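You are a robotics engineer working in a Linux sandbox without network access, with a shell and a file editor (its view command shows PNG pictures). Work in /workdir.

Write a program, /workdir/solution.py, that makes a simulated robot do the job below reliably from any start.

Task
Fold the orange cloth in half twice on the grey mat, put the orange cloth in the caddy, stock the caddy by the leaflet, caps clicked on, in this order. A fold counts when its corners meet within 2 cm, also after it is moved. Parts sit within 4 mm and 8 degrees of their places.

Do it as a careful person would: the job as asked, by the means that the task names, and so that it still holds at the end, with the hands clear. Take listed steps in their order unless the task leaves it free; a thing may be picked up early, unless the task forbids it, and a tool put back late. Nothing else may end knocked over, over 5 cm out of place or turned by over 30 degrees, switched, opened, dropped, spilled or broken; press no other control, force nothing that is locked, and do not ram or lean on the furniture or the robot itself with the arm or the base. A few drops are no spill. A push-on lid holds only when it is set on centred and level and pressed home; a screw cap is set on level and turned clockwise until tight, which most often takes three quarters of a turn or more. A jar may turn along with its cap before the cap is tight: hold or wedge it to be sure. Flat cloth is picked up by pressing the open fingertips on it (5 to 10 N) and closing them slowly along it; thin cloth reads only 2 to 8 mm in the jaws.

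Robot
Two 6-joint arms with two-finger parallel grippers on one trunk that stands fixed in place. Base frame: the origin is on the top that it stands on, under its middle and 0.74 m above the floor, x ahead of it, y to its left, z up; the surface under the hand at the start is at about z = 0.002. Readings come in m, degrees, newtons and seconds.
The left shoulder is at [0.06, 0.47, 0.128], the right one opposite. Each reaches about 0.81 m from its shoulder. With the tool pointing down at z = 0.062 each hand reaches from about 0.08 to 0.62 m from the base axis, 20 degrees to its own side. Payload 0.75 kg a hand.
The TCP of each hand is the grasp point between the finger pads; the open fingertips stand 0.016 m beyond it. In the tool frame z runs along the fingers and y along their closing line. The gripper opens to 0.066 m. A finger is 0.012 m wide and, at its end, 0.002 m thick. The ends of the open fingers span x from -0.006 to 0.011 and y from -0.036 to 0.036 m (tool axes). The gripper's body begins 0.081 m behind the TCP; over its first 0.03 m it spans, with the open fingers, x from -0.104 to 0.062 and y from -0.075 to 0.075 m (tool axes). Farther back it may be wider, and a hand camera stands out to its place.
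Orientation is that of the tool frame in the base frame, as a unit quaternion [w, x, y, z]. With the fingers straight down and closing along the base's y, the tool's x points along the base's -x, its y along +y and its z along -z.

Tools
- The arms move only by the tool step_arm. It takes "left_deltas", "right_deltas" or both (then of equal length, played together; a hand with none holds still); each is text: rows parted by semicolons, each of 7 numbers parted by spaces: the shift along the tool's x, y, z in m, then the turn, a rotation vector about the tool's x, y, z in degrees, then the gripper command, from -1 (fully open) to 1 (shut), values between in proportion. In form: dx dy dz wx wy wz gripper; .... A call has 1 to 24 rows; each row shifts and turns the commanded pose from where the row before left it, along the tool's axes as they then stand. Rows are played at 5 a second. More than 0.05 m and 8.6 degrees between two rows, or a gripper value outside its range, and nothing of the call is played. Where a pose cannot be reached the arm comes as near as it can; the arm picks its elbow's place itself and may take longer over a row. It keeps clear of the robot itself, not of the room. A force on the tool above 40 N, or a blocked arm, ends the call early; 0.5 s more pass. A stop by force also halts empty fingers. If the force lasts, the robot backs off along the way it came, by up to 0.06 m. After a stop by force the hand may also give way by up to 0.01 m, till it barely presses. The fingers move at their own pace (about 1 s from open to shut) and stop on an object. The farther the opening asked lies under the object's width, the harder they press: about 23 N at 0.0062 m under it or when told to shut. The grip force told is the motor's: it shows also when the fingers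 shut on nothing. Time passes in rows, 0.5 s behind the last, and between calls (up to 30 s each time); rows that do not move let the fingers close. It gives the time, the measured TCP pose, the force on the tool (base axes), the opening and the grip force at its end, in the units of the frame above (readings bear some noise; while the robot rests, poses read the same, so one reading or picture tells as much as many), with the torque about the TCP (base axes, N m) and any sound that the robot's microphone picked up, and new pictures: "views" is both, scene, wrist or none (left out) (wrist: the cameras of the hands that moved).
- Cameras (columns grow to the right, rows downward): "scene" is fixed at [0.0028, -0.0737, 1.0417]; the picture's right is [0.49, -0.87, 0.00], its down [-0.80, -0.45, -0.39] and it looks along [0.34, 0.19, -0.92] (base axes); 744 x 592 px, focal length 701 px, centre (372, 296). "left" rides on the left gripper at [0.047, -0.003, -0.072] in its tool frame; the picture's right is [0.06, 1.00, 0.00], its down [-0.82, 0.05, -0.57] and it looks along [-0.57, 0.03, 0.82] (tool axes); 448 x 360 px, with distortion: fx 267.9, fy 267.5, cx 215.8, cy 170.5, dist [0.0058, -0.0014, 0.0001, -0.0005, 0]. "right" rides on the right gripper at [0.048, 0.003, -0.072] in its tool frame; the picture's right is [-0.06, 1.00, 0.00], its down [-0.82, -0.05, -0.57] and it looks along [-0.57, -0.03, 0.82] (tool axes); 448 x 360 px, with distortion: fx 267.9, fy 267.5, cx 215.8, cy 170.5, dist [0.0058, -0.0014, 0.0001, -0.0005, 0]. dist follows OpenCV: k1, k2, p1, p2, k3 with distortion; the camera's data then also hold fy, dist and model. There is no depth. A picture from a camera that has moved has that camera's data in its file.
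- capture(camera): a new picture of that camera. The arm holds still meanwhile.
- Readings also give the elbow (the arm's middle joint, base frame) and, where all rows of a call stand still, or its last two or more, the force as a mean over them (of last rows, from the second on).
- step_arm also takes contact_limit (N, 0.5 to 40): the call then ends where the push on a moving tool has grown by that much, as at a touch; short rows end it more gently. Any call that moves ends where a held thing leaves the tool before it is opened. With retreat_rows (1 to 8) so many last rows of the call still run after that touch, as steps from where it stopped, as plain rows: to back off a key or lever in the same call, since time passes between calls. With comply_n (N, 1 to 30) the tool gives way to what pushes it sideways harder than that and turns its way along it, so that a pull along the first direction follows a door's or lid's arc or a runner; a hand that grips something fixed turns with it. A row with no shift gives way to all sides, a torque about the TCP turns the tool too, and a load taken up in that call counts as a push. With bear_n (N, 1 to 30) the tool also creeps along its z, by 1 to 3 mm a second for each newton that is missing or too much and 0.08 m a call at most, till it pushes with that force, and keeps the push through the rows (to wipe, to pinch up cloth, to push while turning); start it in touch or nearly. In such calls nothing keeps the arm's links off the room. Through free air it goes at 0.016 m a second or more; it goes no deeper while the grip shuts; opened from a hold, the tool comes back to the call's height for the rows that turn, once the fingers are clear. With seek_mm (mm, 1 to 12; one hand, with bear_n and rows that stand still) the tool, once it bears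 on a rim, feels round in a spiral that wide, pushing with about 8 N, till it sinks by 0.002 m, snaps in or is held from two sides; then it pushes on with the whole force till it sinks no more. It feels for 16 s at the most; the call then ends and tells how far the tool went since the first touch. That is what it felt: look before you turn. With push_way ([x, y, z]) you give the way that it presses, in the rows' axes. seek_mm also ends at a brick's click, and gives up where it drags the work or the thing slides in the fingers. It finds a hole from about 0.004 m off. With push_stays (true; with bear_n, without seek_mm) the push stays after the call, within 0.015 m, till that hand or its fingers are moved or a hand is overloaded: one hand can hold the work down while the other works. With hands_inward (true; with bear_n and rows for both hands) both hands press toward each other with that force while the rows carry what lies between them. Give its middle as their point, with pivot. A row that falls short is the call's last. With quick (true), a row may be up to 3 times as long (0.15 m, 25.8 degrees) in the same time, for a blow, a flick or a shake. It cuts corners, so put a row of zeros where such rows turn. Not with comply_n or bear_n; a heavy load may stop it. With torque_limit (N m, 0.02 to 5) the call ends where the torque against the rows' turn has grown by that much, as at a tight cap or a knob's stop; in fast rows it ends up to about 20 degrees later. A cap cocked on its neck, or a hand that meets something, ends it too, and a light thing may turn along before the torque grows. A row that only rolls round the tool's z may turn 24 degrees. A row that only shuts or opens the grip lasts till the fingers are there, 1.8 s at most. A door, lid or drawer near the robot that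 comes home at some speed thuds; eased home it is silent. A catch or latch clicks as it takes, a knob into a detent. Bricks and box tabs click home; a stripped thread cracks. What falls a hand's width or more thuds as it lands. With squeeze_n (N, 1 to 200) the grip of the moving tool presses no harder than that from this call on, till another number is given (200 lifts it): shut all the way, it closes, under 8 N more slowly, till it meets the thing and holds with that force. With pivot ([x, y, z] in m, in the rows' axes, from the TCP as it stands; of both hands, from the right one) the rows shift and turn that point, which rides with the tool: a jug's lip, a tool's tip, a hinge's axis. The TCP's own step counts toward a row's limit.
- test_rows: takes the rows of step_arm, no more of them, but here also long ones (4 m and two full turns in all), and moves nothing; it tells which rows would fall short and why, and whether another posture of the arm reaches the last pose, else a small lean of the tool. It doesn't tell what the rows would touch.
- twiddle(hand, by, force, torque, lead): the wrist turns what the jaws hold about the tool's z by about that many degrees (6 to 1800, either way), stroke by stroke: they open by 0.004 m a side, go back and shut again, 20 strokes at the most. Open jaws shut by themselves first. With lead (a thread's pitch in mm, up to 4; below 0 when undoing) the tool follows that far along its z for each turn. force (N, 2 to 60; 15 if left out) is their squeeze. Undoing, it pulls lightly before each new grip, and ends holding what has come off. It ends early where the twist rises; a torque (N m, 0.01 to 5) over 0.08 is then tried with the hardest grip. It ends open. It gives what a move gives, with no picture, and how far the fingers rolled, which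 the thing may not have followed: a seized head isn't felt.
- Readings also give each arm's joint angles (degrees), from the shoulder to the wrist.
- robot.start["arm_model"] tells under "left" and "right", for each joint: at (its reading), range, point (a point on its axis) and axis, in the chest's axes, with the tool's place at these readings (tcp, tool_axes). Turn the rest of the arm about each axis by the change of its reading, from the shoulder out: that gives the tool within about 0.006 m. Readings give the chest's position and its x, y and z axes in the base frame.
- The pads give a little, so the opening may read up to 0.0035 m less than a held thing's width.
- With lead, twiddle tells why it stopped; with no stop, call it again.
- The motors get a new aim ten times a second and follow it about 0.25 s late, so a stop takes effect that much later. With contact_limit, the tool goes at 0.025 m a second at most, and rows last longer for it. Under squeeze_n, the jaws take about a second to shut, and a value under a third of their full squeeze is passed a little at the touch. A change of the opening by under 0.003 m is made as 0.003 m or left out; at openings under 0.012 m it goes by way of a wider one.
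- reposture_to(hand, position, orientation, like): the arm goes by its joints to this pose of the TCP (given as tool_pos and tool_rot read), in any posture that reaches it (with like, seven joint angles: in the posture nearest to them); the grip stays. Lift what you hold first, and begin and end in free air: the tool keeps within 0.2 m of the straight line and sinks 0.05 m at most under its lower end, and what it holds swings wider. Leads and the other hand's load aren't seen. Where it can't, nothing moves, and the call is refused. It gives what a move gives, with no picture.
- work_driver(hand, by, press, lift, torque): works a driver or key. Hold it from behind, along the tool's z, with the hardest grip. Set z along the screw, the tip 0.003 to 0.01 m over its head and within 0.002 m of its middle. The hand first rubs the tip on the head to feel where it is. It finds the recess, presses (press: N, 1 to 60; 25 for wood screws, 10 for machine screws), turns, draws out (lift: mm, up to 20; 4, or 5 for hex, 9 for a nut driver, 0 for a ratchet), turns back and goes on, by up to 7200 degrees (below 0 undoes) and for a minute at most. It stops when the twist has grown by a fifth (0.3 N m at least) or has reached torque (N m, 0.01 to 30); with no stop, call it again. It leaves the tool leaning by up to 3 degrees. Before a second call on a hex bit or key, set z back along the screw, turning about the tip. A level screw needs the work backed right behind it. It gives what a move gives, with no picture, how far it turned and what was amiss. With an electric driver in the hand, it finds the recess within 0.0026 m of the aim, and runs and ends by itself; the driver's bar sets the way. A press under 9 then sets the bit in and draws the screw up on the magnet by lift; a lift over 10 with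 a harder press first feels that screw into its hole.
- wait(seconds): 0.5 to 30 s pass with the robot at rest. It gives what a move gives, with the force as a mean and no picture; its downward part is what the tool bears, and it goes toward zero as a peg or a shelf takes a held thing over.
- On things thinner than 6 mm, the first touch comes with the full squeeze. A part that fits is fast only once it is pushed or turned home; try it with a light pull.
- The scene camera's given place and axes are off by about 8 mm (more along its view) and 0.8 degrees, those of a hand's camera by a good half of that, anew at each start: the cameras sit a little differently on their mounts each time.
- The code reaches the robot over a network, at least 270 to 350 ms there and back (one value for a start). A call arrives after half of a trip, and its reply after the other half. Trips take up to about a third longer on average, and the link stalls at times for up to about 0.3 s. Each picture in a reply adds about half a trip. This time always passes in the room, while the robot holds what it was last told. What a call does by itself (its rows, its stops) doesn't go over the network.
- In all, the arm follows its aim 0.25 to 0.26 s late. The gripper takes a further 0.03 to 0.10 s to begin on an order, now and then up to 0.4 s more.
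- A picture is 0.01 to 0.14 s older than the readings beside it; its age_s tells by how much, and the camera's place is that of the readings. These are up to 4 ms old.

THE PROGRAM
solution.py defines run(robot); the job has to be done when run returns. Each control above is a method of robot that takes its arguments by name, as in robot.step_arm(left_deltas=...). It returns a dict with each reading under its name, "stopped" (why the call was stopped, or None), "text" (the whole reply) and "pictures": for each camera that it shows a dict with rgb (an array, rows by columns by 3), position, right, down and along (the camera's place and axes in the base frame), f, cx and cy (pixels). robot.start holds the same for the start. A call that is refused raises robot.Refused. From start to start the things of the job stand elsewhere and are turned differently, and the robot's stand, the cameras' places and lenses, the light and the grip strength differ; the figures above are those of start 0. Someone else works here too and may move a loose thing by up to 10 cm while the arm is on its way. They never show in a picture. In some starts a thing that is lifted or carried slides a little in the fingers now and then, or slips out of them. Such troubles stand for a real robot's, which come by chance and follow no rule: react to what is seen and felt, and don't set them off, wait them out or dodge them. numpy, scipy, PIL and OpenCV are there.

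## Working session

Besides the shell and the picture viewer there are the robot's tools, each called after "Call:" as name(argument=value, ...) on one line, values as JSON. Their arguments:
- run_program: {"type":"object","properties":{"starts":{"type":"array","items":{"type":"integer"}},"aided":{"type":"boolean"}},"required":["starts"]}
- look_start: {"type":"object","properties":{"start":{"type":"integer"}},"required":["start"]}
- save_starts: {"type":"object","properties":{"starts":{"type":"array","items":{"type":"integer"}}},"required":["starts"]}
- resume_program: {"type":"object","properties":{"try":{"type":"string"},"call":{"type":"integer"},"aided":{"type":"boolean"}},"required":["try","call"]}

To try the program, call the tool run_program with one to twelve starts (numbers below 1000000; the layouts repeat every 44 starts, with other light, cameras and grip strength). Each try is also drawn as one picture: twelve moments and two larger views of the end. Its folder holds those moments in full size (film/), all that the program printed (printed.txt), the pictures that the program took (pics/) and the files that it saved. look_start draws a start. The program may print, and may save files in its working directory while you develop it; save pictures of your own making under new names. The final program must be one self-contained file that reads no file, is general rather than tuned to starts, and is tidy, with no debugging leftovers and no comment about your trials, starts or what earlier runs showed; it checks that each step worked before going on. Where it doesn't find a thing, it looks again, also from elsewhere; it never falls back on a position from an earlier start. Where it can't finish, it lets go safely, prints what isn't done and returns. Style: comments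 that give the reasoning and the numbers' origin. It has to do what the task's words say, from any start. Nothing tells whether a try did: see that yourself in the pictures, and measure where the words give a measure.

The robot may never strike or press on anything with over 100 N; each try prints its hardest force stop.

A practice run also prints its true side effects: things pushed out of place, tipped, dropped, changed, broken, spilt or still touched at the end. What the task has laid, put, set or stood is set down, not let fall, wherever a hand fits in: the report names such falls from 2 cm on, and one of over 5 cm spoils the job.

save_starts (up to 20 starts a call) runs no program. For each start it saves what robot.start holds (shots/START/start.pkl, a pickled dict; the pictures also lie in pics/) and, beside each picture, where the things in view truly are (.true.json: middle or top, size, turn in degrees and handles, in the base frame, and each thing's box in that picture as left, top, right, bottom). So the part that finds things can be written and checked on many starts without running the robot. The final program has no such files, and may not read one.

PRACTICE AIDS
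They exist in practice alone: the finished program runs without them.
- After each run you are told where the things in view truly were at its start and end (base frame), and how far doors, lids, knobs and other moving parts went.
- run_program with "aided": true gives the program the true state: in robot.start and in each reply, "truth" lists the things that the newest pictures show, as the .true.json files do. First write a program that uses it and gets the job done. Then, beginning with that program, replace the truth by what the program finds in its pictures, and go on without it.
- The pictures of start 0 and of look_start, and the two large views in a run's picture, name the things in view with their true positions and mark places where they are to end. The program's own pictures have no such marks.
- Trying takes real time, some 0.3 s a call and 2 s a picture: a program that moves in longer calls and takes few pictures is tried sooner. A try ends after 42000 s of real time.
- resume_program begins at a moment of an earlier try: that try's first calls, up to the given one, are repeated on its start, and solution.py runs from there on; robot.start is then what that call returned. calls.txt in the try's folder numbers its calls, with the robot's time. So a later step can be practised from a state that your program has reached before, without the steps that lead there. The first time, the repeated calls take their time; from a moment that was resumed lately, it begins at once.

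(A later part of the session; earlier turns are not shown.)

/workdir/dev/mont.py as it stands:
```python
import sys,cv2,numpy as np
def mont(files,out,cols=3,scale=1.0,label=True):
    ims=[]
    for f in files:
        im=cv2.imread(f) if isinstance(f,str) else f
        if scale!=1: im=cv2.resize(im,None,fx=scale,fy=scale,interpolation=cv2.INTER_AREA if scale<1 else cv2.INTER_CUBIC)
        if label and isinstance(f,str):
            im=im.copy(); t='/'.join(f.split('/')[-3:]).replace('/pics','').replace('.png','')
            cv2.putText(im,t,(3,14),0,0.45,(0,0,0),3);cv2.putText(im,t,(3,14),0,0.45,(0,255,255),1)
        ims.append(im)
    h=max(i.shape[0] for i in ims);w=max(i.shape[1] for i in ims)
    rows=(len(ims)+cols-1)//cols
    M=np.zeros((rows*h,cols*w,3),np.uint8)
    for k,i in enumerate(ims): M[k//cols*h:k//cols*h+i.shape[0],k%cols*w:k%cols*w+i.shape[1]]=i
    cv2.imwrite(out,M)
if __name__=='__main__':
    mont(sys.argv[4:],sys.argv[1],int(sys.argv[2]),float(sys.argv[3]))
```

```bash
cd /workdir; grep -n "GAP" -B3 -A3 runs/145_start105/dbg.txt | head -40 | cut -c1-260; grep -n "^cloth\|^sheet" runs/145_start105/dbg.txt | cut -c1-220; cat dev/logv.py; cat dev/sv.py
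```

```text
37- 29   75 l n7 [0.2776 0.1556 0.2547] e [ 1.8 -0.8 -0.1  0.1 -0.1  0.1] F [-3.8, 4.4, -3.9] op 0.0659 0.0  
38- 30   76 l n15 [0.2777 0.1555 0.2549] e [ -18.1 -200.9    0.1   -2.2   12.3   59.9] F [-4.2, 3.7, -3.7] op 0.0659 0.1  ['right hand out of reach, approached as far as the arm can: row 1 (row 1: joint 3, 5 at its end (1 is at the shoulder); short by 0.029 m 
39- 30   76 r n15 [ 0.3204 -0.0303  0.2285] e [ 45.  409.  -26.    2.2   8.6 -14.8] F [-0.7, -0.2, -0.4] op 0.0659 0.1  ['right hand out of reach, approached as far as the arm can: row 1 (row 1: joint 3, 5 at its end (1 is at the shoulder); short by 0.029 m an
40:## GAP -1
41- 31   81 l n19 [0.2174 0.1419 0.2517] e [ 0.3 -3.  -3.1  0.   0.4 -0. ] F [-3.2, 6.3, -4.0] op 0.0659 0.0  
42:## GAP -2
43- 32   82 l n15 [0.2178 0.1411 0.2524] e [ -79.3 -223.8   -2.4    7.8    9.8  -40. ] F [-2.2, 6.0, -3.3] op 0.0659 0.0  ['right hand out of reach, approached as far as the arm can: row 1 (row 1: joint 3, 5 at its end (1 is at the shoulder); short by 0.03 m a
44- 32   82 r n15 [ 0.3204 -0.0303  0.2286] e [ 45.  409.  -25.8   2.2   8.5 -14.9] F [0.3, 0.5, 0.0] op 0.0659 0.1  ['right hand out of reach, approached as far as the arm can: row 1 (row 1: joint 3, 5 at its end (1 is at the shoulder); short by 0.03 m and 1.
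45:## GAP -3
46- 33   86 l n16 [0.2654 0.1016 0.2489] e [ 1.2 -2.3 -6.   1.3  0.2 -0.2] F [-3.5, 6.1, -3.8] op 0.0659 0.0  
47- 34   89 l n8 [0.1642 0.2415 0.2536] e [-0.6 -1.3 -1.2 -0.3 -0.  -0. ] F [1.7, -4.6, 1.6] op 0.0659 0.0  
48- 35   92 l n9 [0.2447 0.2987 0.2549] e [-0.7 -0.4  0.1  0.2  0.2 -0.1] F [1.6, -3.9, 4.0] op 0.0659 0.0  
72:cloth [[372, -130, 7], [438, -68, 3], [509, 48, 6], [300, 32, 4]] 0.35 0.066 sides [177  91 136 210] diag [224 171]
73:sheet laid 0.092 [70, 59, 151, 97] [5, 1, 5, 1]  unseen 0
148:cloth [[367, -130, 7], [434, -69, 3], [505, 46, 6], [296, 32, 4]] 0.35 0.066 sides [177  91 136 210] diag [224 171]
149:sheet laid 0.353 [184, 153, 158, 180] [5, 1, 24, 22]  unseen 0
193:cloth [[242, -221, 3], [512, -218, 3], [518, 15, 3], [260, 34, 3]] 0.92 0.015 sides [256 270 233 259] diag [363 357]
194:sheet laid 0.936 [261, 273, 259, 281] [5, 2, 4, 2]  unseen 0
219:cloth [[237, -270, 3], [513, -267, 3], [516, 3, 3], [245, 1, 13]] 0.98 0.013 sides [271 276 270 271] diag [390 379]
220:sheet laid 1.006 [278, 277, 274, 281] [2, 1, 0, 5]  unseen 0
268:cloth [[354, -270, 6], [380, 5, 3], [362, 13, 6], [354, -262, 3]] 0.51 0.02 sides [  9 276  20 275] diag [283 268]
269:sheet strip 0.534 [142, 286, 150, 278] [2, 4, 9, 3] MIS 19 unseen 0
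340:cloth [[353, -271, 4], [349, -273, 12], [273, -123, 19], [354, -263, 3]] 0.26 0.041 sides [  8   9 168 162] diag [169  14]
341:sheet packet 0.267 [134, 141, 151, 150] [11, 4, 6, 6] MIS 168 unseen 0
367:cloth [[81, -47, 7], [75, -52, 14], [67, -54, 10], [82, -41, 5]] 0.26 0.024 sides [ 6 10  9 20] diag [15 15]
368:sheet tray 0.268 [143, 145, 142, 143] [3, 5, 5, 4] MIS 19 unseen 0
import sys,pickle,cv2,numpy as np,glob
sys.path.insert(0,'/workdir/dev')
from mont import mont
def rundir(run):return sorted(glob.glob(f'/workdir/runs/{run}'))[-1]
def load(run):
    log=pickle.load(open(rundir(run)+'/log.pkl','rb'))
    for t,r in log:
        for P in r.get('pictures',{}).values():
            if P.get('rgb') is None:P['rgb']=cv2.imdecode(P['png'],1)
    return log
def pics(run,sel=None,cam=None,tag=None):
    log=load(run);out=[]
    for i,(t,r) in enumerate(log):
        if sel and i not in sel:continue
        if tag and not t.startswith(tag):continue
        for c,P in r.get('pictures',{}).items():
            if cam and c not in cam:continue
            im=np.ascontiguousarray(P['rgb'][...,::-1])
            if c=='scene' and cam!=['scene']:im=cv2.resize(im,(452,360),interpolation=cv2.INTER_AREA)[:,:448].copy()
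            s=f'{i} {t} {c[0]}';cv2.putText(im,s,(3,20),0,0.7,(0,0,0),4);cv2.putText(im,s,(3,20),0,0.7,(0,255,255),1);out.append(im)
    return out
if __name__=='__main__':
    a=sys.argv;sel=[i for p in a[2].split(',') for i in range(int(p.split('-')[0]),int(p.split('-')[-1])+1)]
    ims=[i for run in a[1].split(',') for i in pics(run,sel,a[5].split(',') if len(a)>5 else None)]
    mont(ims,'/workdir/dev/v/a.png',int(a[3]),float(a[4]));print(len(ims))
"""sv.py 'runglob,runglob' pattern cols scale : montage of saved debug images"""
import sys,glob;sys.path.insert(0,'/workdir/dev')
from mont import mont
fs=[f for r in sys.argv[1].split(',') for d in sorted(glob.glob('/workdir/runs/'+r)) for f in sorted(set(g for p in sys.argv[2].split(',') for g in glob.glob(d+'/dbg/*'+p+'*.jpg')))]
mont(fs,'/workdir/dev/v/a.png',int(sys.argv[3]),float(sys.argv[4]),False);print(len(fs))
```

```bash
cd /workdir; sed -n 25,62p runs/145_start105/dbg.txt | cut -c1-420; ls runs/145_start105/pics | head -70 | tr '\n' ' '; ls runs/145_start94/pics | sed -n 1,400p | grep -v json | tr '\n' ' ' | cut -c1-1800
```

```text
 18   33 l n21 [0.4124 0.3216 0.1636] e [-2.3  0.6 -0.4  0.3  0.3  0.3] F [-5.5, 1.6, -0.9] op 0.0659 0.0  
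 19   37 l n13 [0.3114 0.3102 0.1669] e [ 1.  -0.4  1.8 -0.2 -0.5 -0.4] F [4.2, -3.6, -0.3] op 0.0659 0.1  
 20   40 l n13 [0.214  0.2576 0.1625] e [ 0.4  0.9 -1.5  0.2  0.   0. ] F [2.6, -3.0, 1.4] op 0.0659 0.1  
 21   44 l n12 [0.2687 0.1486 0.1629] e [-1.9  0.6 -1.1  0.   0.4  0.1] F [-2.9, 4.4, -1.6] op 0.0659 0.1  
 22   50 l n24 [0.2731 0.2649 0.1639] e [ 2.3 -1.1 -0.1 -0.2 -0.2  0.2] F [4.0, -3.9, 2.2] op 0.0659 0.1  
 23   50 l n1 [0.2726 0.2656 0.1639] e [ 1.8 -0.4 -0.1 -0.2 -0.2  0.2] F [3.4, -3.3, 1.6] op 0.0659 0.0  
 24   54 l n10 [0.0366 0.3225 0.1639] e [ 2.4  2.2 -1.2  0.2 -0.8 -0.2] F [1.9, 0.4, -2.6] op 0.0659 0.1  
 25   57 l n10 [0.2955 0.3594 0.2507] e [-2.2 -1.3 -3.3 -0.1  0.8 -0. ] F [-3.2, 0.8, -2.7] op 0.0659 0.0  
saved survey 25 56.7
 26   63 l n10 [0.2562 0.4964 0.2538] e [ 1.5 -1.6 -1.1 -0.4  0.4 -0. ] F [-2.9, -0.6, -2.6] op 0.0659 0.1  
 27   67 l n16 [0.3958 0.466  0.2566] e [-1.4  1.1  1.7 -0.   0.1  0.2] F [-2.6, 0.8, -3.2] op 0.0659 0.0  
 28   73 l n23 [0.3763 0.2354 0.254 ] e [-0.9  0.  -0.8  0.5 -0.3 -0.4] F [-4.7, 2.2, -3.0] op 0.0659 0.2  
 29   75 l n7 [0.2776 0.1556 0.2547] e [ 1.8 -0.8 -0.1  0.1 -0.1  0.1] F [-3.8, 4.4, -3.9] op 0.0659 0.0  
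 30   76 l n15 [0.2777 0.1555 0.2549] e [ -18.1 -200.9    0.1   -2.2   12.3   59.9] F [-4.2, 3.7, -3.7] op 0.0659 0.1  ['right hand out of reach, approached as far as the arm can: row 1 (row 1: joint 3, 5 at its end (1 is at the shoulder); short by 0.029 m and 1.0 degrees)']
 30   76 r n15 [ 0.3204 -0.0303  0.2285] e [ 45.  409.  -26.    2.2   8.6 -14.8] F [-0.7, -0.2, -0.4] op 0.0659 0.1  ['right hand out of reach, approached as far as the arm can: row 1 (row 1: joint 3, 5 at its end (1 is at the shoulder); short by 0.029 m and 1.0 degrees)']
## GAP -1
 31   81 l n19 [0.2174 0.1419 0.2517] e [ 0.3 -3.  -3.1  0.   0.4 -0. ] F [-3.2, 6.3, -4.0] op 0.0659 0.0  
## GAP -2
 32   82 l n15 [0.2178 0.1411 0.2524] e [ -79.3 -223.8   -2.4    7.8    9.8  -40. ] F [-2.2, 6.0, -3.3] op 0.0659 0.0  ['right hand out of reach, approached as far as the arm can: row 1 (row 1: joint 3, 5 at its end (1 is at the shoulder); short by 0.03 m and 1.0 degrees)']
 32   82 r n15 [ 0.3204 -0.0303  0.2286] e [ 45.  409.  -25.8   2.2   8.5 -14.9] F [0.3, 0.5, 0.0] op 0.0659 0.1  ['right hand out of reach, approached as far as the arm can: row 1 (row 1: joint 3, 5 at its end (1 is at the shoulder); short by 0.03 m and 1.0 degrees)']
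## GAP -3
 33   86 l n16 [0.2654 0.1016 0.2489] e [ 1.2 -2.3 -6.   1.3  0.2 -0.2] F [-3.5, 6.1, -3.8] op 0.0659 0.0  
 34   89 l n8 [0.1642 0.2415 0.2536] e [-0.6 -1.3 -1.2 -0.3 -0.  -0. ] F [1.7, -4.6, 1.6] op 0.0659 0.0  
 35   92 l n9 [0.2447 0.2987 0.2549] e [-0.7 -0.4  0.1  0.2  0.2 -0.1] F [1.6, -3.9, 4.0] op 0.0659 0.0  
found {'blower': [491, 436], 'pot': [263, 383], 'blue cap': [492, 495], 'black cap': [366, 419], 'tube': [118, 18], 'bottle': [249, 184], 'lid': [173, 355]}
 36   94 r n24 [ 0.3204 -0.0304  0.2289] e [-41.1 131.1  -0.4  11.1   1.5 -83. ] F [0.1, -0.8, 0.0] op 0.0659 0.0  ['right hand out of reach, approached as far as the arm can: row 1 (row 1: joint 3, 5 at its end (1 is at the shoulder); short by 0.03 m and 1.0 degrees)']
 36   94 l n24 [0.245  0.2991 0.2546] e [ -47.8  -47.5   -0.2   15.7   -7.1 -133.9] F [0.8, -2.7, 2.3] op 0.0659 0.1  ['right hand out of reach, approached as far as the arm can: row 1 (row 1: joint 3, 5 at its end (1 is at the shoulder); short by 0.03 m and 1.0 degrees)']
 38   95 r n11 [ 0.3204 -0.0304  0.2289] e [ 11.3 145.7  -0.6   9.3  -9.3 -44.5] F [-0.2, -0.1, 0.4] op 0.0659 0.1  ['right hand out of reach, approached as far as the arm can: row 1 (row 1: joint 3, 5 at its end (1 is at the shoulder); short by 0.03 m and 1.0 degrees)']
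 39   96 r n7 [ 0.3204 -0.0304  0.2289] e [ 33.8  81.1  -0.6   3.3 -12.5  15.2] F [-0.6, -0.1, 0.2] op 0.0659 0.0  ['right hand out of reach, approached as far as the arm can: row 1 (row 1: joint 3, 5 at its end (1 is at the shoulder); short by 0.03 m and 1.0 degrees)']
 40   98 r n24 [ 0.3203 -0.0303  0.2294] e [-58.7  89.5  -0.    2.9   5.4 -88.3] F [0.7, 0.0, 0.3] op 0.0659 0.0  ['right hand out of reach, approached as far as the arm can: row 1 (row 1: joint 3, 5 at its end (1 is at the shoulder); short by 0.03 m and 1.0 degrees)']
 40   98 l n24 [0.2448 0.2991 0.2544] e [ -48.1  -47.6   -0.3   15.7   -7.1 -133.9] F [1.4, -1.2, 2.2] op 0.0659 0.0  ['right hand out of reach, approached as far as the arm can: row 1 (row 1: joint 3, 5 at its end (1 is at the shoulder); short by 0.03 m and 1.0 degrees)']
 42  100 r n12 [ 0.3203 -0.0303  0.2294] e [ 31.7  91.3  -0.1   4.7   0.1 -51.3] F [0.0, -0.4, -0.4] op 0.0659 0.0  ['right hand out of reach, approached as far as the arm can: row 1 (row 1: joint 3, 5 at its end (1 is at the shoulder); short by 0.033 m and 1.0 degrees)']
 43  101 r n6 [ 0.3203 -0.0303  0.2294] e [ 83.4 -13.9  -0.1   4.   -2.2   8.6] F [0.1, 0.0, -1.6] op 0.0659 0.0  ['right hand out of reach, approached as far as the arm can: row 1 (row 1: joint 3, 5 at its end (1 is at the shoulder); short by 0.031 m and 0.0 degrees)']
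 44  103 r n24 [ 0.3203 -0.0304  0.2297] e [ -9.  228.4   0.2  10.9   0.  -75.7] F [0.0, -0.6, -0.7] op 0.0659 0.1  ['right hand out of reach, approached as far as the arm can: row 1 (row 1: joint 3, 5 at its end (1 is at the shoulder); short by 0.034 m and 1.0 degrees)']
 44  103 l n24 [0.2446 0.2992 0.2542] e [ -48.2  -47.5   -0.5   15.7   -7.1 -134. ] F [0.9, -1.1, 1.5] op 0.0659 0.0  ['right hand out of reach, approached as far as the arm can: row 1 (row 1: joint 3, 5 at its end (1 is at the shoulder); short by 0.034 m and 1.0 degrees)']
 46  104 r n11 [ 0.3203 -0.0304  0.2297] e [ 48.9 257.8   0.2   8.5  -9.9 -35.4] F [-0.2, 0.0, 0.3] op 0.0659 0.1  ['right hand out of reach, approached as far as the arm can: row 1 (row 1: joint 3, 5 at its end (1 is at the shoulder); short by 0.031 m and 1.0 degrees)']
 47  106 r n9 [ 0.3203 -0.0304  0.2297] e [ 60.7 190.5   0.2   2.3 -12.7  24.4] F [-0.6, 0.2, -0.4] op 0.0659 0.1  ['right hand out of reach, approached as far as the arm can: row 1 (row 1: joint 3, 5 at its end (1 is at the shoulder); short by 0.03 m and 1.0 degrees)']
 48  108 r n24 [ 0.3203 -0.0305  0.2299] e [ 34.  101.3   0.3  11.3   3.9 -94.2] F [-0.6, -0.3, 0.2] op 0.0659 0.1  ['right hand out of reach, approached as far as the arm can: row 1 (row 1: joint 3, 5 at its end (1 is at the shoulder); short by 0.03 m and 1.0 degrees)']
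000_left.json 000_left.png 000_right.json 000_right.png 000_scene.json 000_scene.png 002_left.json 002_left.png 002_right.json 002_right.png 003_left.json 003_left.png 003_right.json 003_right.png 005_left.json 005_left.png 005_right.json 005_right.png 006_left.json 006_left.png 006_right.json 006_right.png 008_left.json 008_left.png 009_right.json 009_right.png 011_left.json 011_left.png 011_right.json 011_right.png 012_right.json 012_right.png 014_right.json 014_right.png 015_right.json 015_right.png 016_right.json 016_right.png 017_right.json 017_right.png 018_right.json 018_right.png 020_right.json 020_right.png 022_left.json 022_left.png 024_left.json 024_left.png 025_left.json 025_left.png 027_left.json 027_left.png 030_left.json 030_left.png 031_left.json 031_left.png 034_left.json 034_left.png 036_left.json 036_left.png 037_left.json 037_left.png 039_left.json 039_left.png 041_left.json 041_left.png 044_left.json 044_left.png 046_left.json 046_left.png 000_left.png 000_right.png 000_scene.png 002_left.png 002_right.png 003_left.png 003_right.png 005_left.png 005_right.png 006_left.png 006_right.png 010_left.png 010_right.png 011_left.png 011_right.png 012_right.png 014_right.png 015_right.png 017_right.png 018_right.png 022_right.png 023_right.png 026_left.png 027_left.png 029_left.png 030_left.png 032_left.png 034_left.png 035_left.png 038_left.png 038_right.png 040_right.png 041_right.png 045_left.png 045_right.png 066_left.png 066_right.png 068_right.png 069_right.png 070_left.png 070_right.png 073_left.png 073_right.png 074_right.png 076_right.png 079_left.png 079_right.png 100_left.png 100_right.png 101_right.png 102_right.png 104_left.png 104_right.png 107_left.png 107_right.png 108_right.png 109_right.png 110_right.png 113_left.png 113_right.png 114_right.png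 115_right.png 117_right.png 119_left.png 119_right.png 120_right.png 122_right.png 123_right.png 125_left.png 125_right.png 127_right.png 128_right.png 129_right.png 132_left.png 132_right.png 133_right.png 134_right.png 135_right.png 138_left.png 138_right.png 139_right.png 140_right.png 141_right.png 144_left.png 144_right.png 145_right.png 146_right.png 147_right.png 149_left.png 149_right.png 151_right.png 152_right.png 153_right.png 155_left.png 155_right.png 156_right.png 158_right.png 159_right.png 161_left.png 161_right.png 162_right.png 163_right.png 165_right.png 167_left.png 167_right.png 168_right.png 169_right.png 170_right.png 173_left.png 173_right.png 174_right.png 175_right.png 176_right.png 179_left.png 179_right.png 180_right.png 181_right.png 182_right.png 184_left.png 184_right.png 185_right.png 186_right.png 188_right.png 190_left.png 190_right.png 191_right.png 192_right.png 193_right.png 196_left.png 196_right.png 197_right.png 198_
```

```bash
cd /workdir; sed -n 1,24p runs/145_start105/dbg.txt | cut -c1-330; sed -n 63,71p runs/145_start105/dbg.txt | cut -c1-250; sed -n 72,90p runs/145_start105/dbg.txt | cut -c1-250; cat src/a_kin.py | sed -n 40,171p
```

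```text
  1    1 l n1 [0.4093 0.3464 0.2182] e [-0.2  0.1  0.  -0.  -0.  -0. ] F [-0.5, -0.2, -0.4] op 0.0659 0.0  
  1    1 r n1 [0.2859 0.0101 0.1995] e [-0.5 -0.6  4.2  0.3 -0.1 -0. ] F [2.0, 3.0, 4.1] op 0.0659 0.0  
  2    4 l n7 [0.3251 0.4196 0.254 ] e [ 0.7 -0.4 -0.8 -0.1  0.1 -0.2] F [1.3, -0.8, 0.6] op 0.0659 0.1  ['stopped in row 7 (right hand): the arm was blocked; the commanded pose is now the measured one']
  2    4 r n7 [ 0.3115 -0.023   0.2244] e [ 45.5 136.5 -30.    3.6  -5.5  -5.5] F [5.8, 9.4, 7.7] op 0.0659 0.1  ['stopped in row 7 (right hand): the arm was blocked; the commanded pose is now the measured one']
  3    5 l n11 [0.3224 0.4019 0.253 ] e [ 28.  161.9  -1.8  -0.1   0.2  -0.2] F [-3.6, 0.6, -2.0] op 0.0659 0.0  ['right hand out of reach, approached as far as the arm can: row 1 (row 1: joint 3, 5 at its end (1 is at the shoulder); short by 0.028 m and 3.0 degrees)']
  3    5 r n11 [ 0.3114 -0.0229  0.2241] e [ 65.5 276.6 -30.3   5.   -4.3 -35.4] F [5.5, 9.4, 7.1] op 0.0659 0.1  ['right hand out of reach, approached as far as the arm can: row 1 (row 1: joint 3, 5 at its end (1 is at the shoulder); short by 0.028 m and 3.0 degrees)']
  4    7 l n16 [0.3236 0.3876 0.2531] e [ -0.9 187.3  -1.7  -0.1  -0.2  46.8] F [-3.5, 0.4, -3.6] op 0.0659 0.1  ['right hand out of reach, approached as far as the arm can: row 1 (row 1: joint 3, 5 at its end (1 is at the shoulder); short by 0.022 m and 6.0 degrees)']
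  4    7 r n16 [ 0.3114 -0.0229  0.2239] e [-44.5 316.6 -30.5   6.8  -2.  -85.4] F [5.9, 8.9, 7.4] op 0.0659 0.1  ['right hand out of reach, approached as far as the arm can: row 1 (row 1: joint 3, 5 at its end (1 is at the shoulder); short by 0.022 m and 6.0 degrees)']
  5    8 l n19 [0.3226 0.3845 0.2535] e [ 57.7  63.8  -1.2  -1.7  -0.3 100.7] F [5.7, -1.9, 2.8] op 0.0659 0.0  ['right hand out of reach, approached as far as the arm can: row 1 (row 1: joint 3, 5 at its end (1 is at the shoulder); short by 0.013 m and 1.0 degrees)']
  5    8 r n19 [ 0.312  -0.0227  0.2217] e [116.1 196.9 -32.7   2.4  -5.8  14.4] F [6.4, 9.2, 6.1] op 0.0659 0.1  ['right hand out of reach, approached as far as the arm can: row 1 (row 1: joint 3, 5 at its end (1 is at the shoulder); short by 0.013 m and 1.0 degrees)']
  6   10 l n24 [0.3218 0.3866 0.2539] e [ 26.6 -34.4  -0.7  -3.3   1.  135.1] F [5.5, -1.7, 3.1] op 0.0659 0.0  ['right hand out of reach, approached as far as the arm can: row 1 (row 1: joint 3, 5 at its end (1 is at the shoulder); short by 0.01 m and 5.0 degrees)']
  6   10 r n24 [ 0.3124 -0.0228  0.2214] e [ -83.5  236.8  -33.     7.8    0.1 -125.5] F [1.3, 1.3, 0.1] op 0.0659 0.1  ['right hand out of reach, approached as far as the arm can: row 1 (row 1: joint 3, 5 at its end (1 is at the shoulder); short by 0.01 m and 5.0 degrees)']
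  9   12 l n19 [0.3257 0.3861 0.2517] e [-89.6  24.7  -2.9  -3.5   0.6  99.1] F [-3.9, 1.0, -3.3] op 0.0659 0.0  ['right hand out of reach, approached as far as the arm can: row 1 (row 1: joint 3, 5 at its end (1 is at the shoulder); short by 0.01 m and 3.0 degrees)']
  9   12 r n19 [ 0.3124 -0.0228  0.2214] e [ 16.5 196.8 -33.    5.4  -3.7 -55.6] F [1.2, 0.7, 0.9] op 0.0659 0.1  ['right hand out of reach, approached as far as the arm can: row 1 (row 1: joint 3, 5 at its end (1 is at the shoulder); short by 0.01 m and 3.0 degrees)']
heading mat [1116, 1137]
heading caddy [431, 200, 1569, 186]
 10   20 r n8 [ 0.3185 -0.0293  0.2275] e [ 97.2  63.1  83.   -4.5  33.3 -19.2] F [0.7, 1.8, 0.3] op 0.0659 0.1  ['right hand out of reach, approached as far as the arm can: row 1 (row 1: joint 3, 5 at its end (1 is at the shoulder); short by 0.022 m and 6.0 degrees)']
 11   21 r n14 [ 0.3189 -0.0293  0.2274] e [-115.6  104.2   82.9   -9.    17.5  -69.1] F [1.8, 2.8, 1.2] op 0.0659 0.1  ['right hand out of reach, approached as far as the arm can: row 1 (row 1: joint 3, 5 at its end (1 is at the shoulder); short by 0.014 m and 5.0 degrees)']
 12   22 r n8 [ 0.3188 -0.0293  0.2276] e [175.4 -58.3  83.1   3.8   8.2   6.7] F [2.7, 4.5, 2.2] op 0.0659 0.1  ['right hand out of reach, approached as far as the arm can: row 1 (row 1: joint 3, 5 at its end (1 is at the shoulder); short by 0.031 m and 2.0 degrees)']
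 13   23 r n13 [ 0.3188 -0.0294  0.2276] e [148.9 161.9  83.1 -14.   26.3 -61.2] F [2.5, 4.4, 2.4] op 0.0659 0.2  ['right hand out of reach, approached as far as the arm can: row 1 (row 1: joint 3, 5 at its end (1 is at the shoulder); short by 0.023 m and 7.0 degrees)']
 14   24 r n24 [ 0.3197 -0.0301  0.2256] e [ -24.1   23.6   81.1   -8.1    7.7 -131.7] F [-2.7, -3.5, -4.4] op 0.0659 0.0  ['right hand out of reach, approached as far as the arm can: row 1 (row 1: joint 3, 5 at its end (1 is at the shoulder); short by 0.003 m and 5.0 degrees)']
 15   26 r n8 [ 0.3197 -0.0301  0.2256] e [-77.9 141.6  81.1   3.8  -6.9   9.1] F [-2.3, -2.8, -3.1] op 0.0659 0.1  ['right hand out of reach, approached as far as the arm can: row 1 (row 1: joint 3, 5 at its end (1 is at the shoulder); short by 0.028 m and 1.0 degrees)']
 16   27 r n14 [ 0.3197 -0.0301  0.2257] e [-91.9 334.9  81.2 -13.   21.1 -68.9] F [-1.2, -2.7, -3.1] op 0.0659 0.1  ['right hand out of reach, approached as far as the arm can: row 1 (row 1: joint 3, 5 at its end (1 is at the shoulder); short by 0.028 m and 6.0 degrees)']
 17   28 r n14 [ 0.3198 -0.0301  0.2257] e [ 44.4 409.3 -28.8   1.9   8.7 -14.3] F [-1.6, -2.7, -3.3] op 0.0659 0.1  ['right hand out of reach, approached as far as the arm can: row 1 (row 1: joint 3, 5 at its end (1 is at the shoulder); short by 0.031 m and 2.0 degrees)']
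 48  108 l n24 [0.2445 0.2993 0.2541] e [ -48.3  -47.5   -0.6   15.7   -7.1 -134. ] F [0.5, -0.4, 1.2] op 0.0659 0.0  ['right hand out of reach, approached as far as the arm can: row 1 (row 1: joint 3, 5 at its end (1 is at the shoulder); short by 0.
 50  110 r n14 [ 0.3203 -0.0305  0.23  ] e [107.1 124.9   0.5  10.6  -8.3 -58.6] F [-0.1, -0.1, 0.1] op 0.0659 0.0  ['right hand out of reach, approached as far as the arm can: row 1 (row 1: joint 3, 5 at its end (1 is at the shoulder); short by 0.03
 51  111 r n8 [ 0.3203 -0.0305  0.23  ] e [144.7  67.8   0.5   4.8 -11.9   1.1] F [0.4, -0.2, -0.4] op 0.0659 0.0  ['right hand out of reach, approached as far as the arm can: row 1 (row 1: joint 3, 5 at its end (1 is at the shoulder); short by 0.029
 52  113 l n24 [0.2444 0.2994 0.254 ] e [ -96.5   51.5   14.6    9.4  -19.  -133.5] F [1.2, -0.8, 1.1] op 0.0659 0.1  ['right hand out of reach, approached as far as the arm can: row 1 (row 1: joint 3, 5 at its end (1 is at the shoulder); short by 0.
 52  113 r n24 [ 0.3202 -0.0305  0.2302] e [ 33.2 257.6 -14.7   1.1   5.2  -8.9] F [-0.3, -0.6, -0.2] op 0.0659 0.0  ['right hand out of reach, approached as far as the arm can: row 1 (row 1: joint 3, 5 at its end (1 is at the shoulder); short by 0.0
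 54  120 l n24 [0.369  0.2898 0.235 ] e [-0.9  1.1  1.4 -0.4 -0.4 -0.4] F [-5.4, 4.1, -3.7] op 0.0659 0.1  
 55  122 l n6 [0.3897 0.2856 0.2323] e [-1.  -0.2  1.6 -0.5 -0.1 -0.3] F [-3.6, 2.0, -0.5] op 0.0659 0.1  
 56  125 l n12 [0.4553 0.3244 0.2325] e [ 0.5  0.2  1.8 -0.  -0.2  0.1] F [6.1, -3.7, 2.6] op 0.0659 0.1  
## laid
cloth [[372, -130, 7], [438, -68, 3], [509, 48, 6], [300, 32, 4]] 0.35 0.066 sides [177  91 136 210] diag [224 171]
sheet laid 0.092 [70, 59, 151, 97] [5, 1, 5, 1]  unseen 0
saved laid 56 125.0
plan [{'l': [417, -92, -18, 45, 0], 'r': [535, -93, 15, 15, 0]}, {'l': [417, -92, -18, 45, -45], 'r': [535, -93, 15, 40, 15]}, {'l': [457, 7, -98, 35, 30], 'r': [457, -257, -90, 10, 15]}, {'l': [392, 7, -98, 35, 30], 'r': [392, -257, -90, 0, 0]}, {'l
## pair 102b x-x
 57  132 l n15 [0.4551 0.3247 0.2322] e [155.2 -43.  -23.5  17.4  12.2 -68.3] F [2.9, -1.3, 0.4] op 0.032 0.1  ['right hand out of reach, approached as far as the arm can: row 1 (row 1: joint 3, 5 at its end (1 is at the shoulder); short by 0.03 m an
 57  132 r n15 [ 0.3199 -0.0307  0.2314] e [ 44.4 408.5 -23.1   2.5   8.5 -14.7] F [-0.5, -2.3, -1.6] op 0.032 0.0  ['right hand out of reach, approached as far as the arm can: row 1 (row 1: joint 3, 5 at its end (1 is at the shoulder); short by 0.03
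 58  133 l n23 [0.4553 0.3248 0.2323] e [ 47.2 406.4 176.1  55.6  40.8 -62.7] F [3.5, -1.5, 0.8] op 0.032 0.1  ['right hand out of reach, approached as far as the arm can: row 1 (row 1: joint 3, 5 at its end (1 is at the shoulder); short by 0.03 m an
 58  133 r n23 [ 0.32   -0.0307  0.2313] e [-208.6   62.4  175.5    0.1   23.2   -9.5] F [-2.4, -2.4, -1.6] op 0.032 0.1  ['right hand out of reach, approached as far as the arm can: row 1 (row 1: joint 3, 5 at its end (1 is at the shoulder); short b
still 0 0
still 259 259
 59  135 l n24 [0.4524 0.3152 0.2353] e [ 20.8 198.3 112.4  21.8  27.  -30.6] F [8.0, -5.3, 3.6] op 0.032 0.1  ['right hand out of reach, approached as far as the arm can: row 1 (row 1: joint 3, 5 at its end (1 is at the shoulder); short by 0.008 m a
 59  135 r n24 [ 0.3197 -0.0309  0.2312] e [-106.7   31.7  108.9   -0.5   11.8   -4.8] F [1.7, 2.1, 1.8] op 0.032 0.1  ['right hand out of reach, approached as far as the arm can: row 1 (row 1: joint 3, 5 at its end (1 is at the shoulder); short by 0
 60  136 l n17 [0.4454 0.2913 0.2283] e [ 36.2 373.9 214.5  53.4  34.9 -56.6] F [7.4, -5.2, 2.3] op 0.032 0.1  ['right hand out of reach, approached as far as the arm can: row 1 (row 1: joint 3, 5 at its end (1 is at the shoulder); short by 0.007 m a
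 60  136 r n17 [ 0.3269 -0.0327  0.2307] e [-201.9   60.4  216.9    0.3   22.2   -8.9] F [-1.7, -2.5, -2.2] op 0.032 0.0  ['right hand out of reach, approached as far as the arm can: row 1 (row 1: joint 3, 5 at its end (1 is at the shoulder); short b
 61  137 l n16 [0.4396 0.2661 0.2111] e [ 29.9 349.  197.4  52.   32.4 -51.8] F [6.8, -5.1, 2.9] op 0.032 0.0  ['right hand out of reach, approached as far as the arm can: row 1 (row 1: joint 3, 5 at its end (1 is at the shoulder); short by 0.008 m a
 61  137 r n16 [ 0.3336 -0.0369  0.2307] e [-195.4   56.3  217.     0.1   21.6   -8.6] F [2.5, 3.1, 2.7] op 0.032 0.0  ['right hand out of reach, approached as far as the arm can: row 1 (row 1: joint 3, 5 at its end (1 is at the shoulder); short by 0
 62  138 l n15 [0.4361 0.2417 0.2015] e [ 25.9 325.2 188.   49.6  29.4 -47. ] F [1.6, -1.9, 2.7] op 0.032 0.0  ['right hand out of reach, approached as far as the arm can: row 1 (row 1: joint 3, 5 at its end (1 is at the shoulder); short by 0.008 m a
 62  138 r n15 [ 0.3387 -0.0419  0.2304] e [-190.4   51.5  216.7   -0.4   21.1   -8.1] F [9.3, 13.8, 12.7] op 0.032 0.1  ['right hand out of reach, approached as far as the arm can: row 1 (row 1: joint 3, 5 at its end (1 is at the shoulder); short by

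def rot_y(angle):
    c, s = np.cos(np.radians(angle)), np.sin(np.radians(angle))
    return np.array([[c, 0, s], [0, 1, 0], [-s, 0, c]])


def rot_z(angle):
    c, s = np.cos(np.radians(angle)), np.sin(np.radians(angle))
    return np.array([[c, -s, 0], [s, c, 0], [0, 0, 1]])


def rot(vector):
    """The matrix of a rotation vector."""
    return cv2.Rodrigues(np.radians(np.asarray(vector, float)))[0]


def rotvec(matrix):
    return Rotation.from_matrix(matrix).as_rotvec(degrees=True)


def norm(v):
    return np.linalg.norm(v, axis=-1)


def unit(v):
    return v / (norm(v)[..., None] + 1e-12)


def heading(v):
    return np.degrees(np.arctan2(v[1], v[0]))


def toward(angle):
    """The level unit vector with this heading."""
    return rot_z(angle)[:, 0]


def wrap(angle, period=360):
    return (angle + period / 2) % period - period / 2


def at_height(p, z):
    return np.array([p[0], p[1], z])


def tool_rot(yaw, lean=0.0, bank=0.0):
    """Fingers down with the camera looking along yaw; lean swings the tips forward along yaw.

    The closing line stays level, so that both fingertips meet a flat top together, unless bank
    swings the tips to the left.
    """
    return rot_z(yaw) @ rot([bank, 0, 0]) @ rot_y(-lean) @ FINGERS_DOWN


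def forward(side, q):
    """TCP position and rotation at joint angles q, with each joint's point and axis."""
    base = rot_z(q[0])
    upper = base @ rot_y(q[1])
    fore = upper @ rot_y(q[2])
    rolled = fore @ rot_z(q[3])
    bent = rolled @ rot_y(q[4])
    tool = bent @ rot_z(q[5])
    elbow = SHOULDER[side] + upper @ UPPER_ARM
    wrist = elbow + fore[:, 2] * FOREARM
    points = np.array([SHOULDER[side], SHOULDER[side], elbow, wrist, wrist, wrist])
    axes = np.array([UP, base[:, 1], upper[:, 1], fore[:, 2], rolled[:, 1], bent[:, 2]])
    return wrist + tool[:, 2] * WRIST_TO_TCP, tool, points, axes


def inverse(side, p, R):
    """Joint angles for a TCP pose, elbow up and wrist bent down. Out of reach: arm straight."""
    wrist = p - R[:, 2] * WRIST_TO_TCP - SHOULDER[side]
    upper = norm(UPPER_ARM)
    offset = np.degrees(np.arctan2(UPPER_ARM[0], UPPER_ARM[2]))
    cos_bend = (wrist @ wrist - upper ** 2 - FOREARM ** 2) / (2 * upper * FOREARM)
    bend = np.arccos(np.clip(cos_bend, -1, 1))
    slant = np.arctan2(norm(wrist[:2]), wrist[2])
    slant -= np.arctan2(FOREARM * np.sin(bend), upper + FOREARM * np.cos(bend))
    q = [heading(wrist), np.degrees(slant) - offset, np.degrees(bend) + offset]
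    M = (rot_z(q[0]) @ rot_y(q[1] + q[2])).T @ R
    return np.array(q + [heading(M[:, 2]), np.degrees(np.arccos(np.clip(M[2, 2], -1, 1))),
                         heading([-M[2, 0], M[2, 1]])])


def reachable(side, p, R, margin=6):
    """The margin covers the joints' zero errors. A nearly straight elbow or wrist is shunned,
    since there small steps of the tool ask for large turns of the joints."""
    q = inverse(side, p, R)
    inside = np.all(q > JOINT_RANGE[:, 0] + margin) and np.all(q < JOINT_RANGE[:, 1] - margin)
    return bool(inside and q[2] > 28 + margin and q[4] > 15 and abs(q[3]) < 100)


def jacobian(side, q):
    """TCP shift (m) and turn (rad) for one radian of each joint."""
    p, _, points, axes = forward(side, q)
    return np.hstack([np.cross(axes, p - points), axes]).T


def gravity_torque(side, q):
    """The joints' load from rough link masses; only its run with the posture matters."""
    _, R, points, axes = forward(side, q)
    elbow, wrist = points[2], points[3]
    links = [(2, 0.8, (SHOULDER[side] + elbow) / 2), (3, 0.6, (elbow + wrist) / 2),
             (5, 0.5, wrist + R[:, 2] * 0.07), (6, 0.1, wrist + R @ [-0.06, 0, 0.1])]
    torque = np.zeros(6)
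    for joints, mass, centre in links:
        arm = centre - points[:joints]
        torque[:joints] += 9.81 * mass * (arm[:, 0] * axes[:joints, 1] - arm[:, 1] * axes[:joints, 0])
    return torque


def between(side, start, end, fractions):
    """Poses on the straight way. The tool rolls the way round that its last joint allows."""
    (p0, R0), (p1, R1) = start, end
    swing, roll = swing_and_roll(side, start, end)
    return [(p0 + (p1 - p0) * t, rot(swing * t) @ R0 @ rot_z(roll * t)) for t in fractions]


def swing_and_roll(side, start, end):
    R0, R1 = start[1], end[1]
    axis = np.cross(R0[:, 2], R1[:, 2])
    swing = unit(axis) * np.degrees(np.arctan2(norm(axis), R0[:, 2] @ R1[:, 2]))
    roll = heading(((rot(swing) @ R0).T @ R1)[:, 0])
    by_joint = inverse(side, *end)[5] - inverse(side, *start)[5]
    return swing, roll + 360 * np.round((by_joint - roll) / 360)


def looking_at(target, yaw, lean, height):
    """The TCP pose at this height whose camera has the target in the middle of its picture."""
    R = tool_rot(yaw, lean)
    ray, offset = R @ CAMERA_LOOKS, R @ CAMERA_AT
    return target - ray * (height + offset[2] - target[2]) / -ray[2] - offset, R
```

Call:
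save_starts(starts=[105])

```text
shots/105: start.pkl, pics/000_scene.true.json, pics/000_right.true.json, pics/000_left.true.json
```

View /workdir/runs/145_start105/pics/000_scene.png

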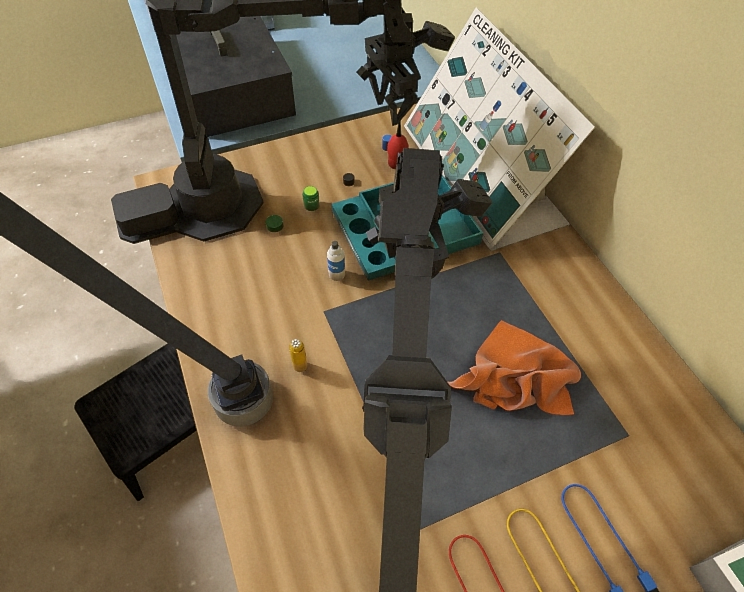

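```bash
cd /workdir; sed -n 1,39p src/a_kin.py; sed -n 91,125p runs/145_start105/dbg.txt | cut -c1-215
```

```text
"""Fold a cloth twice, lay it in the caddy and stock the caddy as its leaflet shows.

Lengths are in m and angles in degrees. Poses are (position, rotation matrix) in the base frame.
"""
import itertools

import cv2
import numpy as np
from scipy import ndimage
from scipy.optimize import least_squares
from scipy.spatial.transform import Rotation


class Trouble(Exception):
    """A step that cannot be finished."""


# ---------------------------------------------------------------------------------------------
# Geometry and kinematics
# ---------------------------------------------------------------------------------------------

UP = np.array([0.0, 0.0, 1.0])
FINGERS_DOWN = np.diag([-1.0, 1.0, -1.0])

# The chain of robot.start["arm_model"] with all joints at zero: a turning base, shoulder, elbow
# and a wrist whose three axes meet in one point.
SHOULDER = {"left": np.array([0.06, 0.47, 0.128]), "right": np.array([0.06, -0.47, 0.128])}
UPPER_ARM = np.array([0.0595, 0.0, 0.3])
FOREARM = 0.3
WRIST_TO_TCP = 0.2
JOINT_RANGE = np.array([[-175, 175], [-104, 70], [2, 178], [-175, 175], [-105, 126], [-175, 175]])

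# The gripper. The middle of the fingertips' end lies 0.016 beyond the TCP and, as they span x
# from -0.006 to 0.011, a little to the camera's side.
FULL_OPENING = 0.066
TIP = np.array([0.0023, 0.0, 0.016])
CAMERA_AT = np.array([0.047, 0.0, -0.072])
CAMERA_LOOKS = np.array([-0.573, 0.0, 0.819])

 63  139 l n14 [0.4321 0.2186 0.1876] e [ 21.3 302.7 178.3  47.1  26.8 -42.4] F [0.0, -0.4, 2.2] op 0.032 0.0  ['right hand out of reach, approached as far as the arm can: row 1 (row 1: joint 3, 5 at its end (1 is a
 63  139 r n14 [ 0.3415 -0.0436  0.23  ] e [-187.7   49.9  220.4   -0.8   20.6   -7.6] F [5.5, 9.7, 7.5] op 0.032 0.0  ['right hand out of reach, approached as far as the arm can: row 1 (row 1: joint 3, 5 at its end
 64  141 l n5 [0.4324 0.2184 0.1729] e [  0.3  -0.2 -14.7  -0.1  -0.1   0. ] F [0.9, -1.3, 3.1] op 0.032 0.0 {'squeeze_n': 200, 'bear_n': 5, 'push_way': [-0.1038, -0.2648, 0.9587]} 
 65  143 l n1 [0.4325 0.2181 0.1709] e [ 0.1 -0.3 -2.   0.   0.  -0.2] F [0.9, -1.2, 2.1] op 0.0006 0.0 {'squeeze_n': 20, 'bear_n': 5, 'push_way': [-0.102, -0.2655, 0.9587]} 
pinch left 0.0006
 66  144 l n3 [0.4306 0.2203 0.1908] e [-1.8  2.  -5.2  0.7  0.5 -0.1] F [-0.2, -0.7, -2.9] op 0.0317 0.1  
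 67  150 l n24 [0.4272 0.0148 0.077 ] e [3.3 2.3 1.3 0.1 0.1 0.5] F [-4.0, 6.3, 0.2] op 0.0317 0.0  
 68  151 l n13 [0.4265 0.0054 0.0715] e [ 8.1 94.4 53.5 17.1  6.7 -9.8] F [-4.4, 6.8, -0.4] op 0.0317 0.1  ['left hand out of reach, approached as far as the arm can: row 2 (row 2: the arm would meet the other arm; 
 69  152 l n5 [0.4271 0.0034 0.0717] e [ 8.6 92.4 57.6 17.2  6.3 -9.8] F [-2.9, 7.1, 0.8] op 0.0317 0.0  ['left hand out of reach, approached as far as the arm can: row 1 (row 1: the arm would meet the other arm; sh
 70  153 l n5 [0.4272 0.0032 0.0718] e [ 8.7 92.2 57.7 17.   6.3 -9.7] F [-3.8, 6.7, -0.6] op 0.0317 0.1  ['left hand out of reach, approached as far as the arm can: row 1 (row 1: the arm would meet the other arm; s
 71  154 l n5 [0.4273 0.003  0.0719] e [ 8.8 92.  57.8 17.   6.3 -9.7] F [-4.3, 6.1, 0.0] op 0.0317 0.1  ['left hand out of reach, approached as far as the arm can: row 1 (row 1: the arm would meet the other arm; sh
 72  155 l n5 [0.4274 0.0029 0.072 ] e [ 8.9 91.9 61.9 17.   6.3 -9.7] F [-3.1, 5.9, -0.6] op 0.0317 0.0  ['left hand out of reach, approached as far as the arm can: row 1 (row 1: the arm would meet the other arm; s
 73  157 l n5 [0.4288 0.0008 0.0625] e [ 1.3 -2.  -9.6 -0.4 -0.5  0.1] F [1.2, -0.6, 2.1] op 0.0317 0.0 {'squeeze_n': 200, 'bear_n': 5, 'push_way': [0.5208, -0.2265, 0.8231]} 
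 74  159 l n1 [0.4284 0.0009 0.0581] e [-0.4  0.1 -4.4 -0.2  0.1 -0.1] F [-0.5, 2.6, 1.4] op 0.0 0.0 {'squeeze_n': 20, 'bear_n': 5, 'push_way': [0.5301, -0.224, 0.8178]} 
pinch left 0.0
 75  160 l n3 [0.4268 0.005  0.065 ] e [ -1.4   3.8 -18.    1.2   0.6   0.2] F [0.8, 0.2, -3.4] op 0.032 0.0  ['left hand out of reach, approached as far as the arm can: row 2 (row 2: the arm would meet the other ar
 76  161 l n12 [0.4269 0.0044 0.0656] e [ 5.5 92.8 47.6 17.5  6.5 -9.5] F [-0.3, 0.3, -2.2] op 0.032 0.1  ['left hand out of reach, approached as far as the arm can: row 1 (row 1: the arm would meet the other arm; s
 77  162 l n5 [0.4271 0.0043 0.0663] e [ 5.7 92.7 52.2 17.5  6.4 -9.5] F [-1.1, 0.1, -3.5] op 0.032 0.1  ['left hand out of reach, approached as far as the arm can: row 1 (row 1: the arm would meet the other arm; sh
 78  163 l n5 [0.4272 0.0041 0.0668] e [ 5.8 92.5 52.7 17.4  6.4 -9.6] F [0.0, -0.2, -3.0] op 0.032 0.1  ['left hand out of reach, approached as far as the arm can: row 1 (row 1: the arm would meet the other arm; sh
 79  164 l n5 [0.4274 0.0039 0.0675] e [ 6.  92.3 53.4 17.3  6.4 -9.5] F [0.6, -0.3, -3.1] op 0.032 0.1  ['left hand out of reach, approached as far as the arm can: row 1 (row 1: the arm would meet the other arm; sh
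 80  165 l n5 [0.4274 0.0038 0.068 ] e [ 6.  92.2 57.9 17.3  6.4 -9.5] F [0.7, -0.9, -2.2] op 0.032 0.0  ['left hand out of reach, approached as far as the arm can: row 1 (row 1: the arm would meet the other arm; sh
 81  167 l n5 [0.4284 0.0006 0.0653] e [ 0.8 -2.8 -2.8 -1.6 -0.6 -0. ] F [2.2, -4.0, 1.7] op 0.032 0.1 {'squeeze_n': 200, 'bear_n': 5, 'push_way': [0.5177, -0.2309, 0.8238]} 
 82  169 l n1 [ 0.4277 -0.0001  0.0648] e [-0.7 -0.6 -0.4 -0.1  0.2 -0.4] F [1.0, -2.8, 1.1] op 0.0006 0.2 {'squeeze_n': 20, 'bear_n': 5, 'push_way': [0.5391, -0.213, 0.8149]} 
pinch left 0.0006
 83  170 r n5 [ 0.3427 -0.0441  0.2281] e [ 0.2  0.1 -0.  -0.1 -0.   0. ] F [7.6, 11.4, 10.0] op 0.032 0.1 {'squeeze_n': 200, 'bear_n': 5, 'push_way': [-0.0942, -0.0566, 0.9939]} ['right hand out of reach, approache
 84  172 r n1 [ 0.343  -0.0436  0.2267] e [ 0.4  0.4 -1.4  0.   0.  -0. ] F [7.6, 11.7, 9.4] op 0.0 19.1 {'squeeze_n': 20, 'bear_n': 5, 'push_way': [-0.0942, -0.0544, 0.9941]} 
pinch right 0.0
 85  174 r n3 [ 0.3427 -0.043   0.227 ] e [  5.7   8.7 -18.2   0.2   0.3   0.2] F [4.4, 6.9, 5.2] op 0.032 0.1  ['right hand out of reach, approached as far as the arm can: row 1 (row 1: joint 3, 5 at its end (1 is 
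 86  175 r n24 [ 0.3503 -0.0478  0.2225] e [-144.3   36.7  168.8   -1.7   16.8   -6.3] F [9.9, 13.3, 10.8] op 0.032 0.0  ['right hand out of reach, approached as far as the arm can: row 2 (row 2: joint 3, 5 at its e
 87  176 r n11 [ 0.3517 -0.0485  0.2224] e [-174.6   44.7  208.8   -1.5   20.3   -7.2] F [4.2, 5.8, 5.2] op 0.032 0.1  ['right hand out of reach, approached as far as the arm can: row 1 (row 1: joint 3, 5 at its end
 88  177 r n11 [ 0.3549 -0.051   0.2204] e [-171.5   42.3  206.8   -2.2   20.1   -7.3] F [10.4, 15.1, 12.6] op 0.032 0.1  ['right hand out of reach, approached as far as the arm can: row 1 (row 1: joint 3, 5 at its 
 89  178 r n11 [ 0.3584 -0.0521  0.2199] e [-168.1   41.3  206.3   -2.3   19.5   -6.9] F [3.0, 3.6, 2.8] op 0.032 0.1  ['right hand out of reach, approached as far as the arm can: row 1 (row 1: joint 3, 5 at its end
 90  179 r n11 [ 0.3611 -0.0539  0.2196] e [-165.4   39.4  210.1   -2.1   19.5   -6.9] F [4.5, 7.5, 4.5] op 0.032 0.1  ['right hand out of reach, approached as far as the arm can: row 1 (row 1: joint 3, 5 at its end
 91  180 r n5 [ 0.3615 -0.0548  0.2162] e [ 0.4 -0.7 -3.5 -0.7  0.3 -0.1] F [9.6, 13.9, 10.4] op 0.032 0.0 {'squeeze_n': 200, 'bear_n': 5, 'push_way': [-0.0786, -0.034, 0.9963]} ['right hand out of reach, approached
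 92  182 r n1 [ 0.3621 -0.055   0.2153] e [ 0.6 -0.2 -0.8 -0.1 -0.2  0.2] F [11.8, 16.1, 12.0] op 0.0 19.0 {'squeeze_n': 20, 'bear_n': 5, 'push_way': [-0.0855, -0.0224, 0.9961]} 
```

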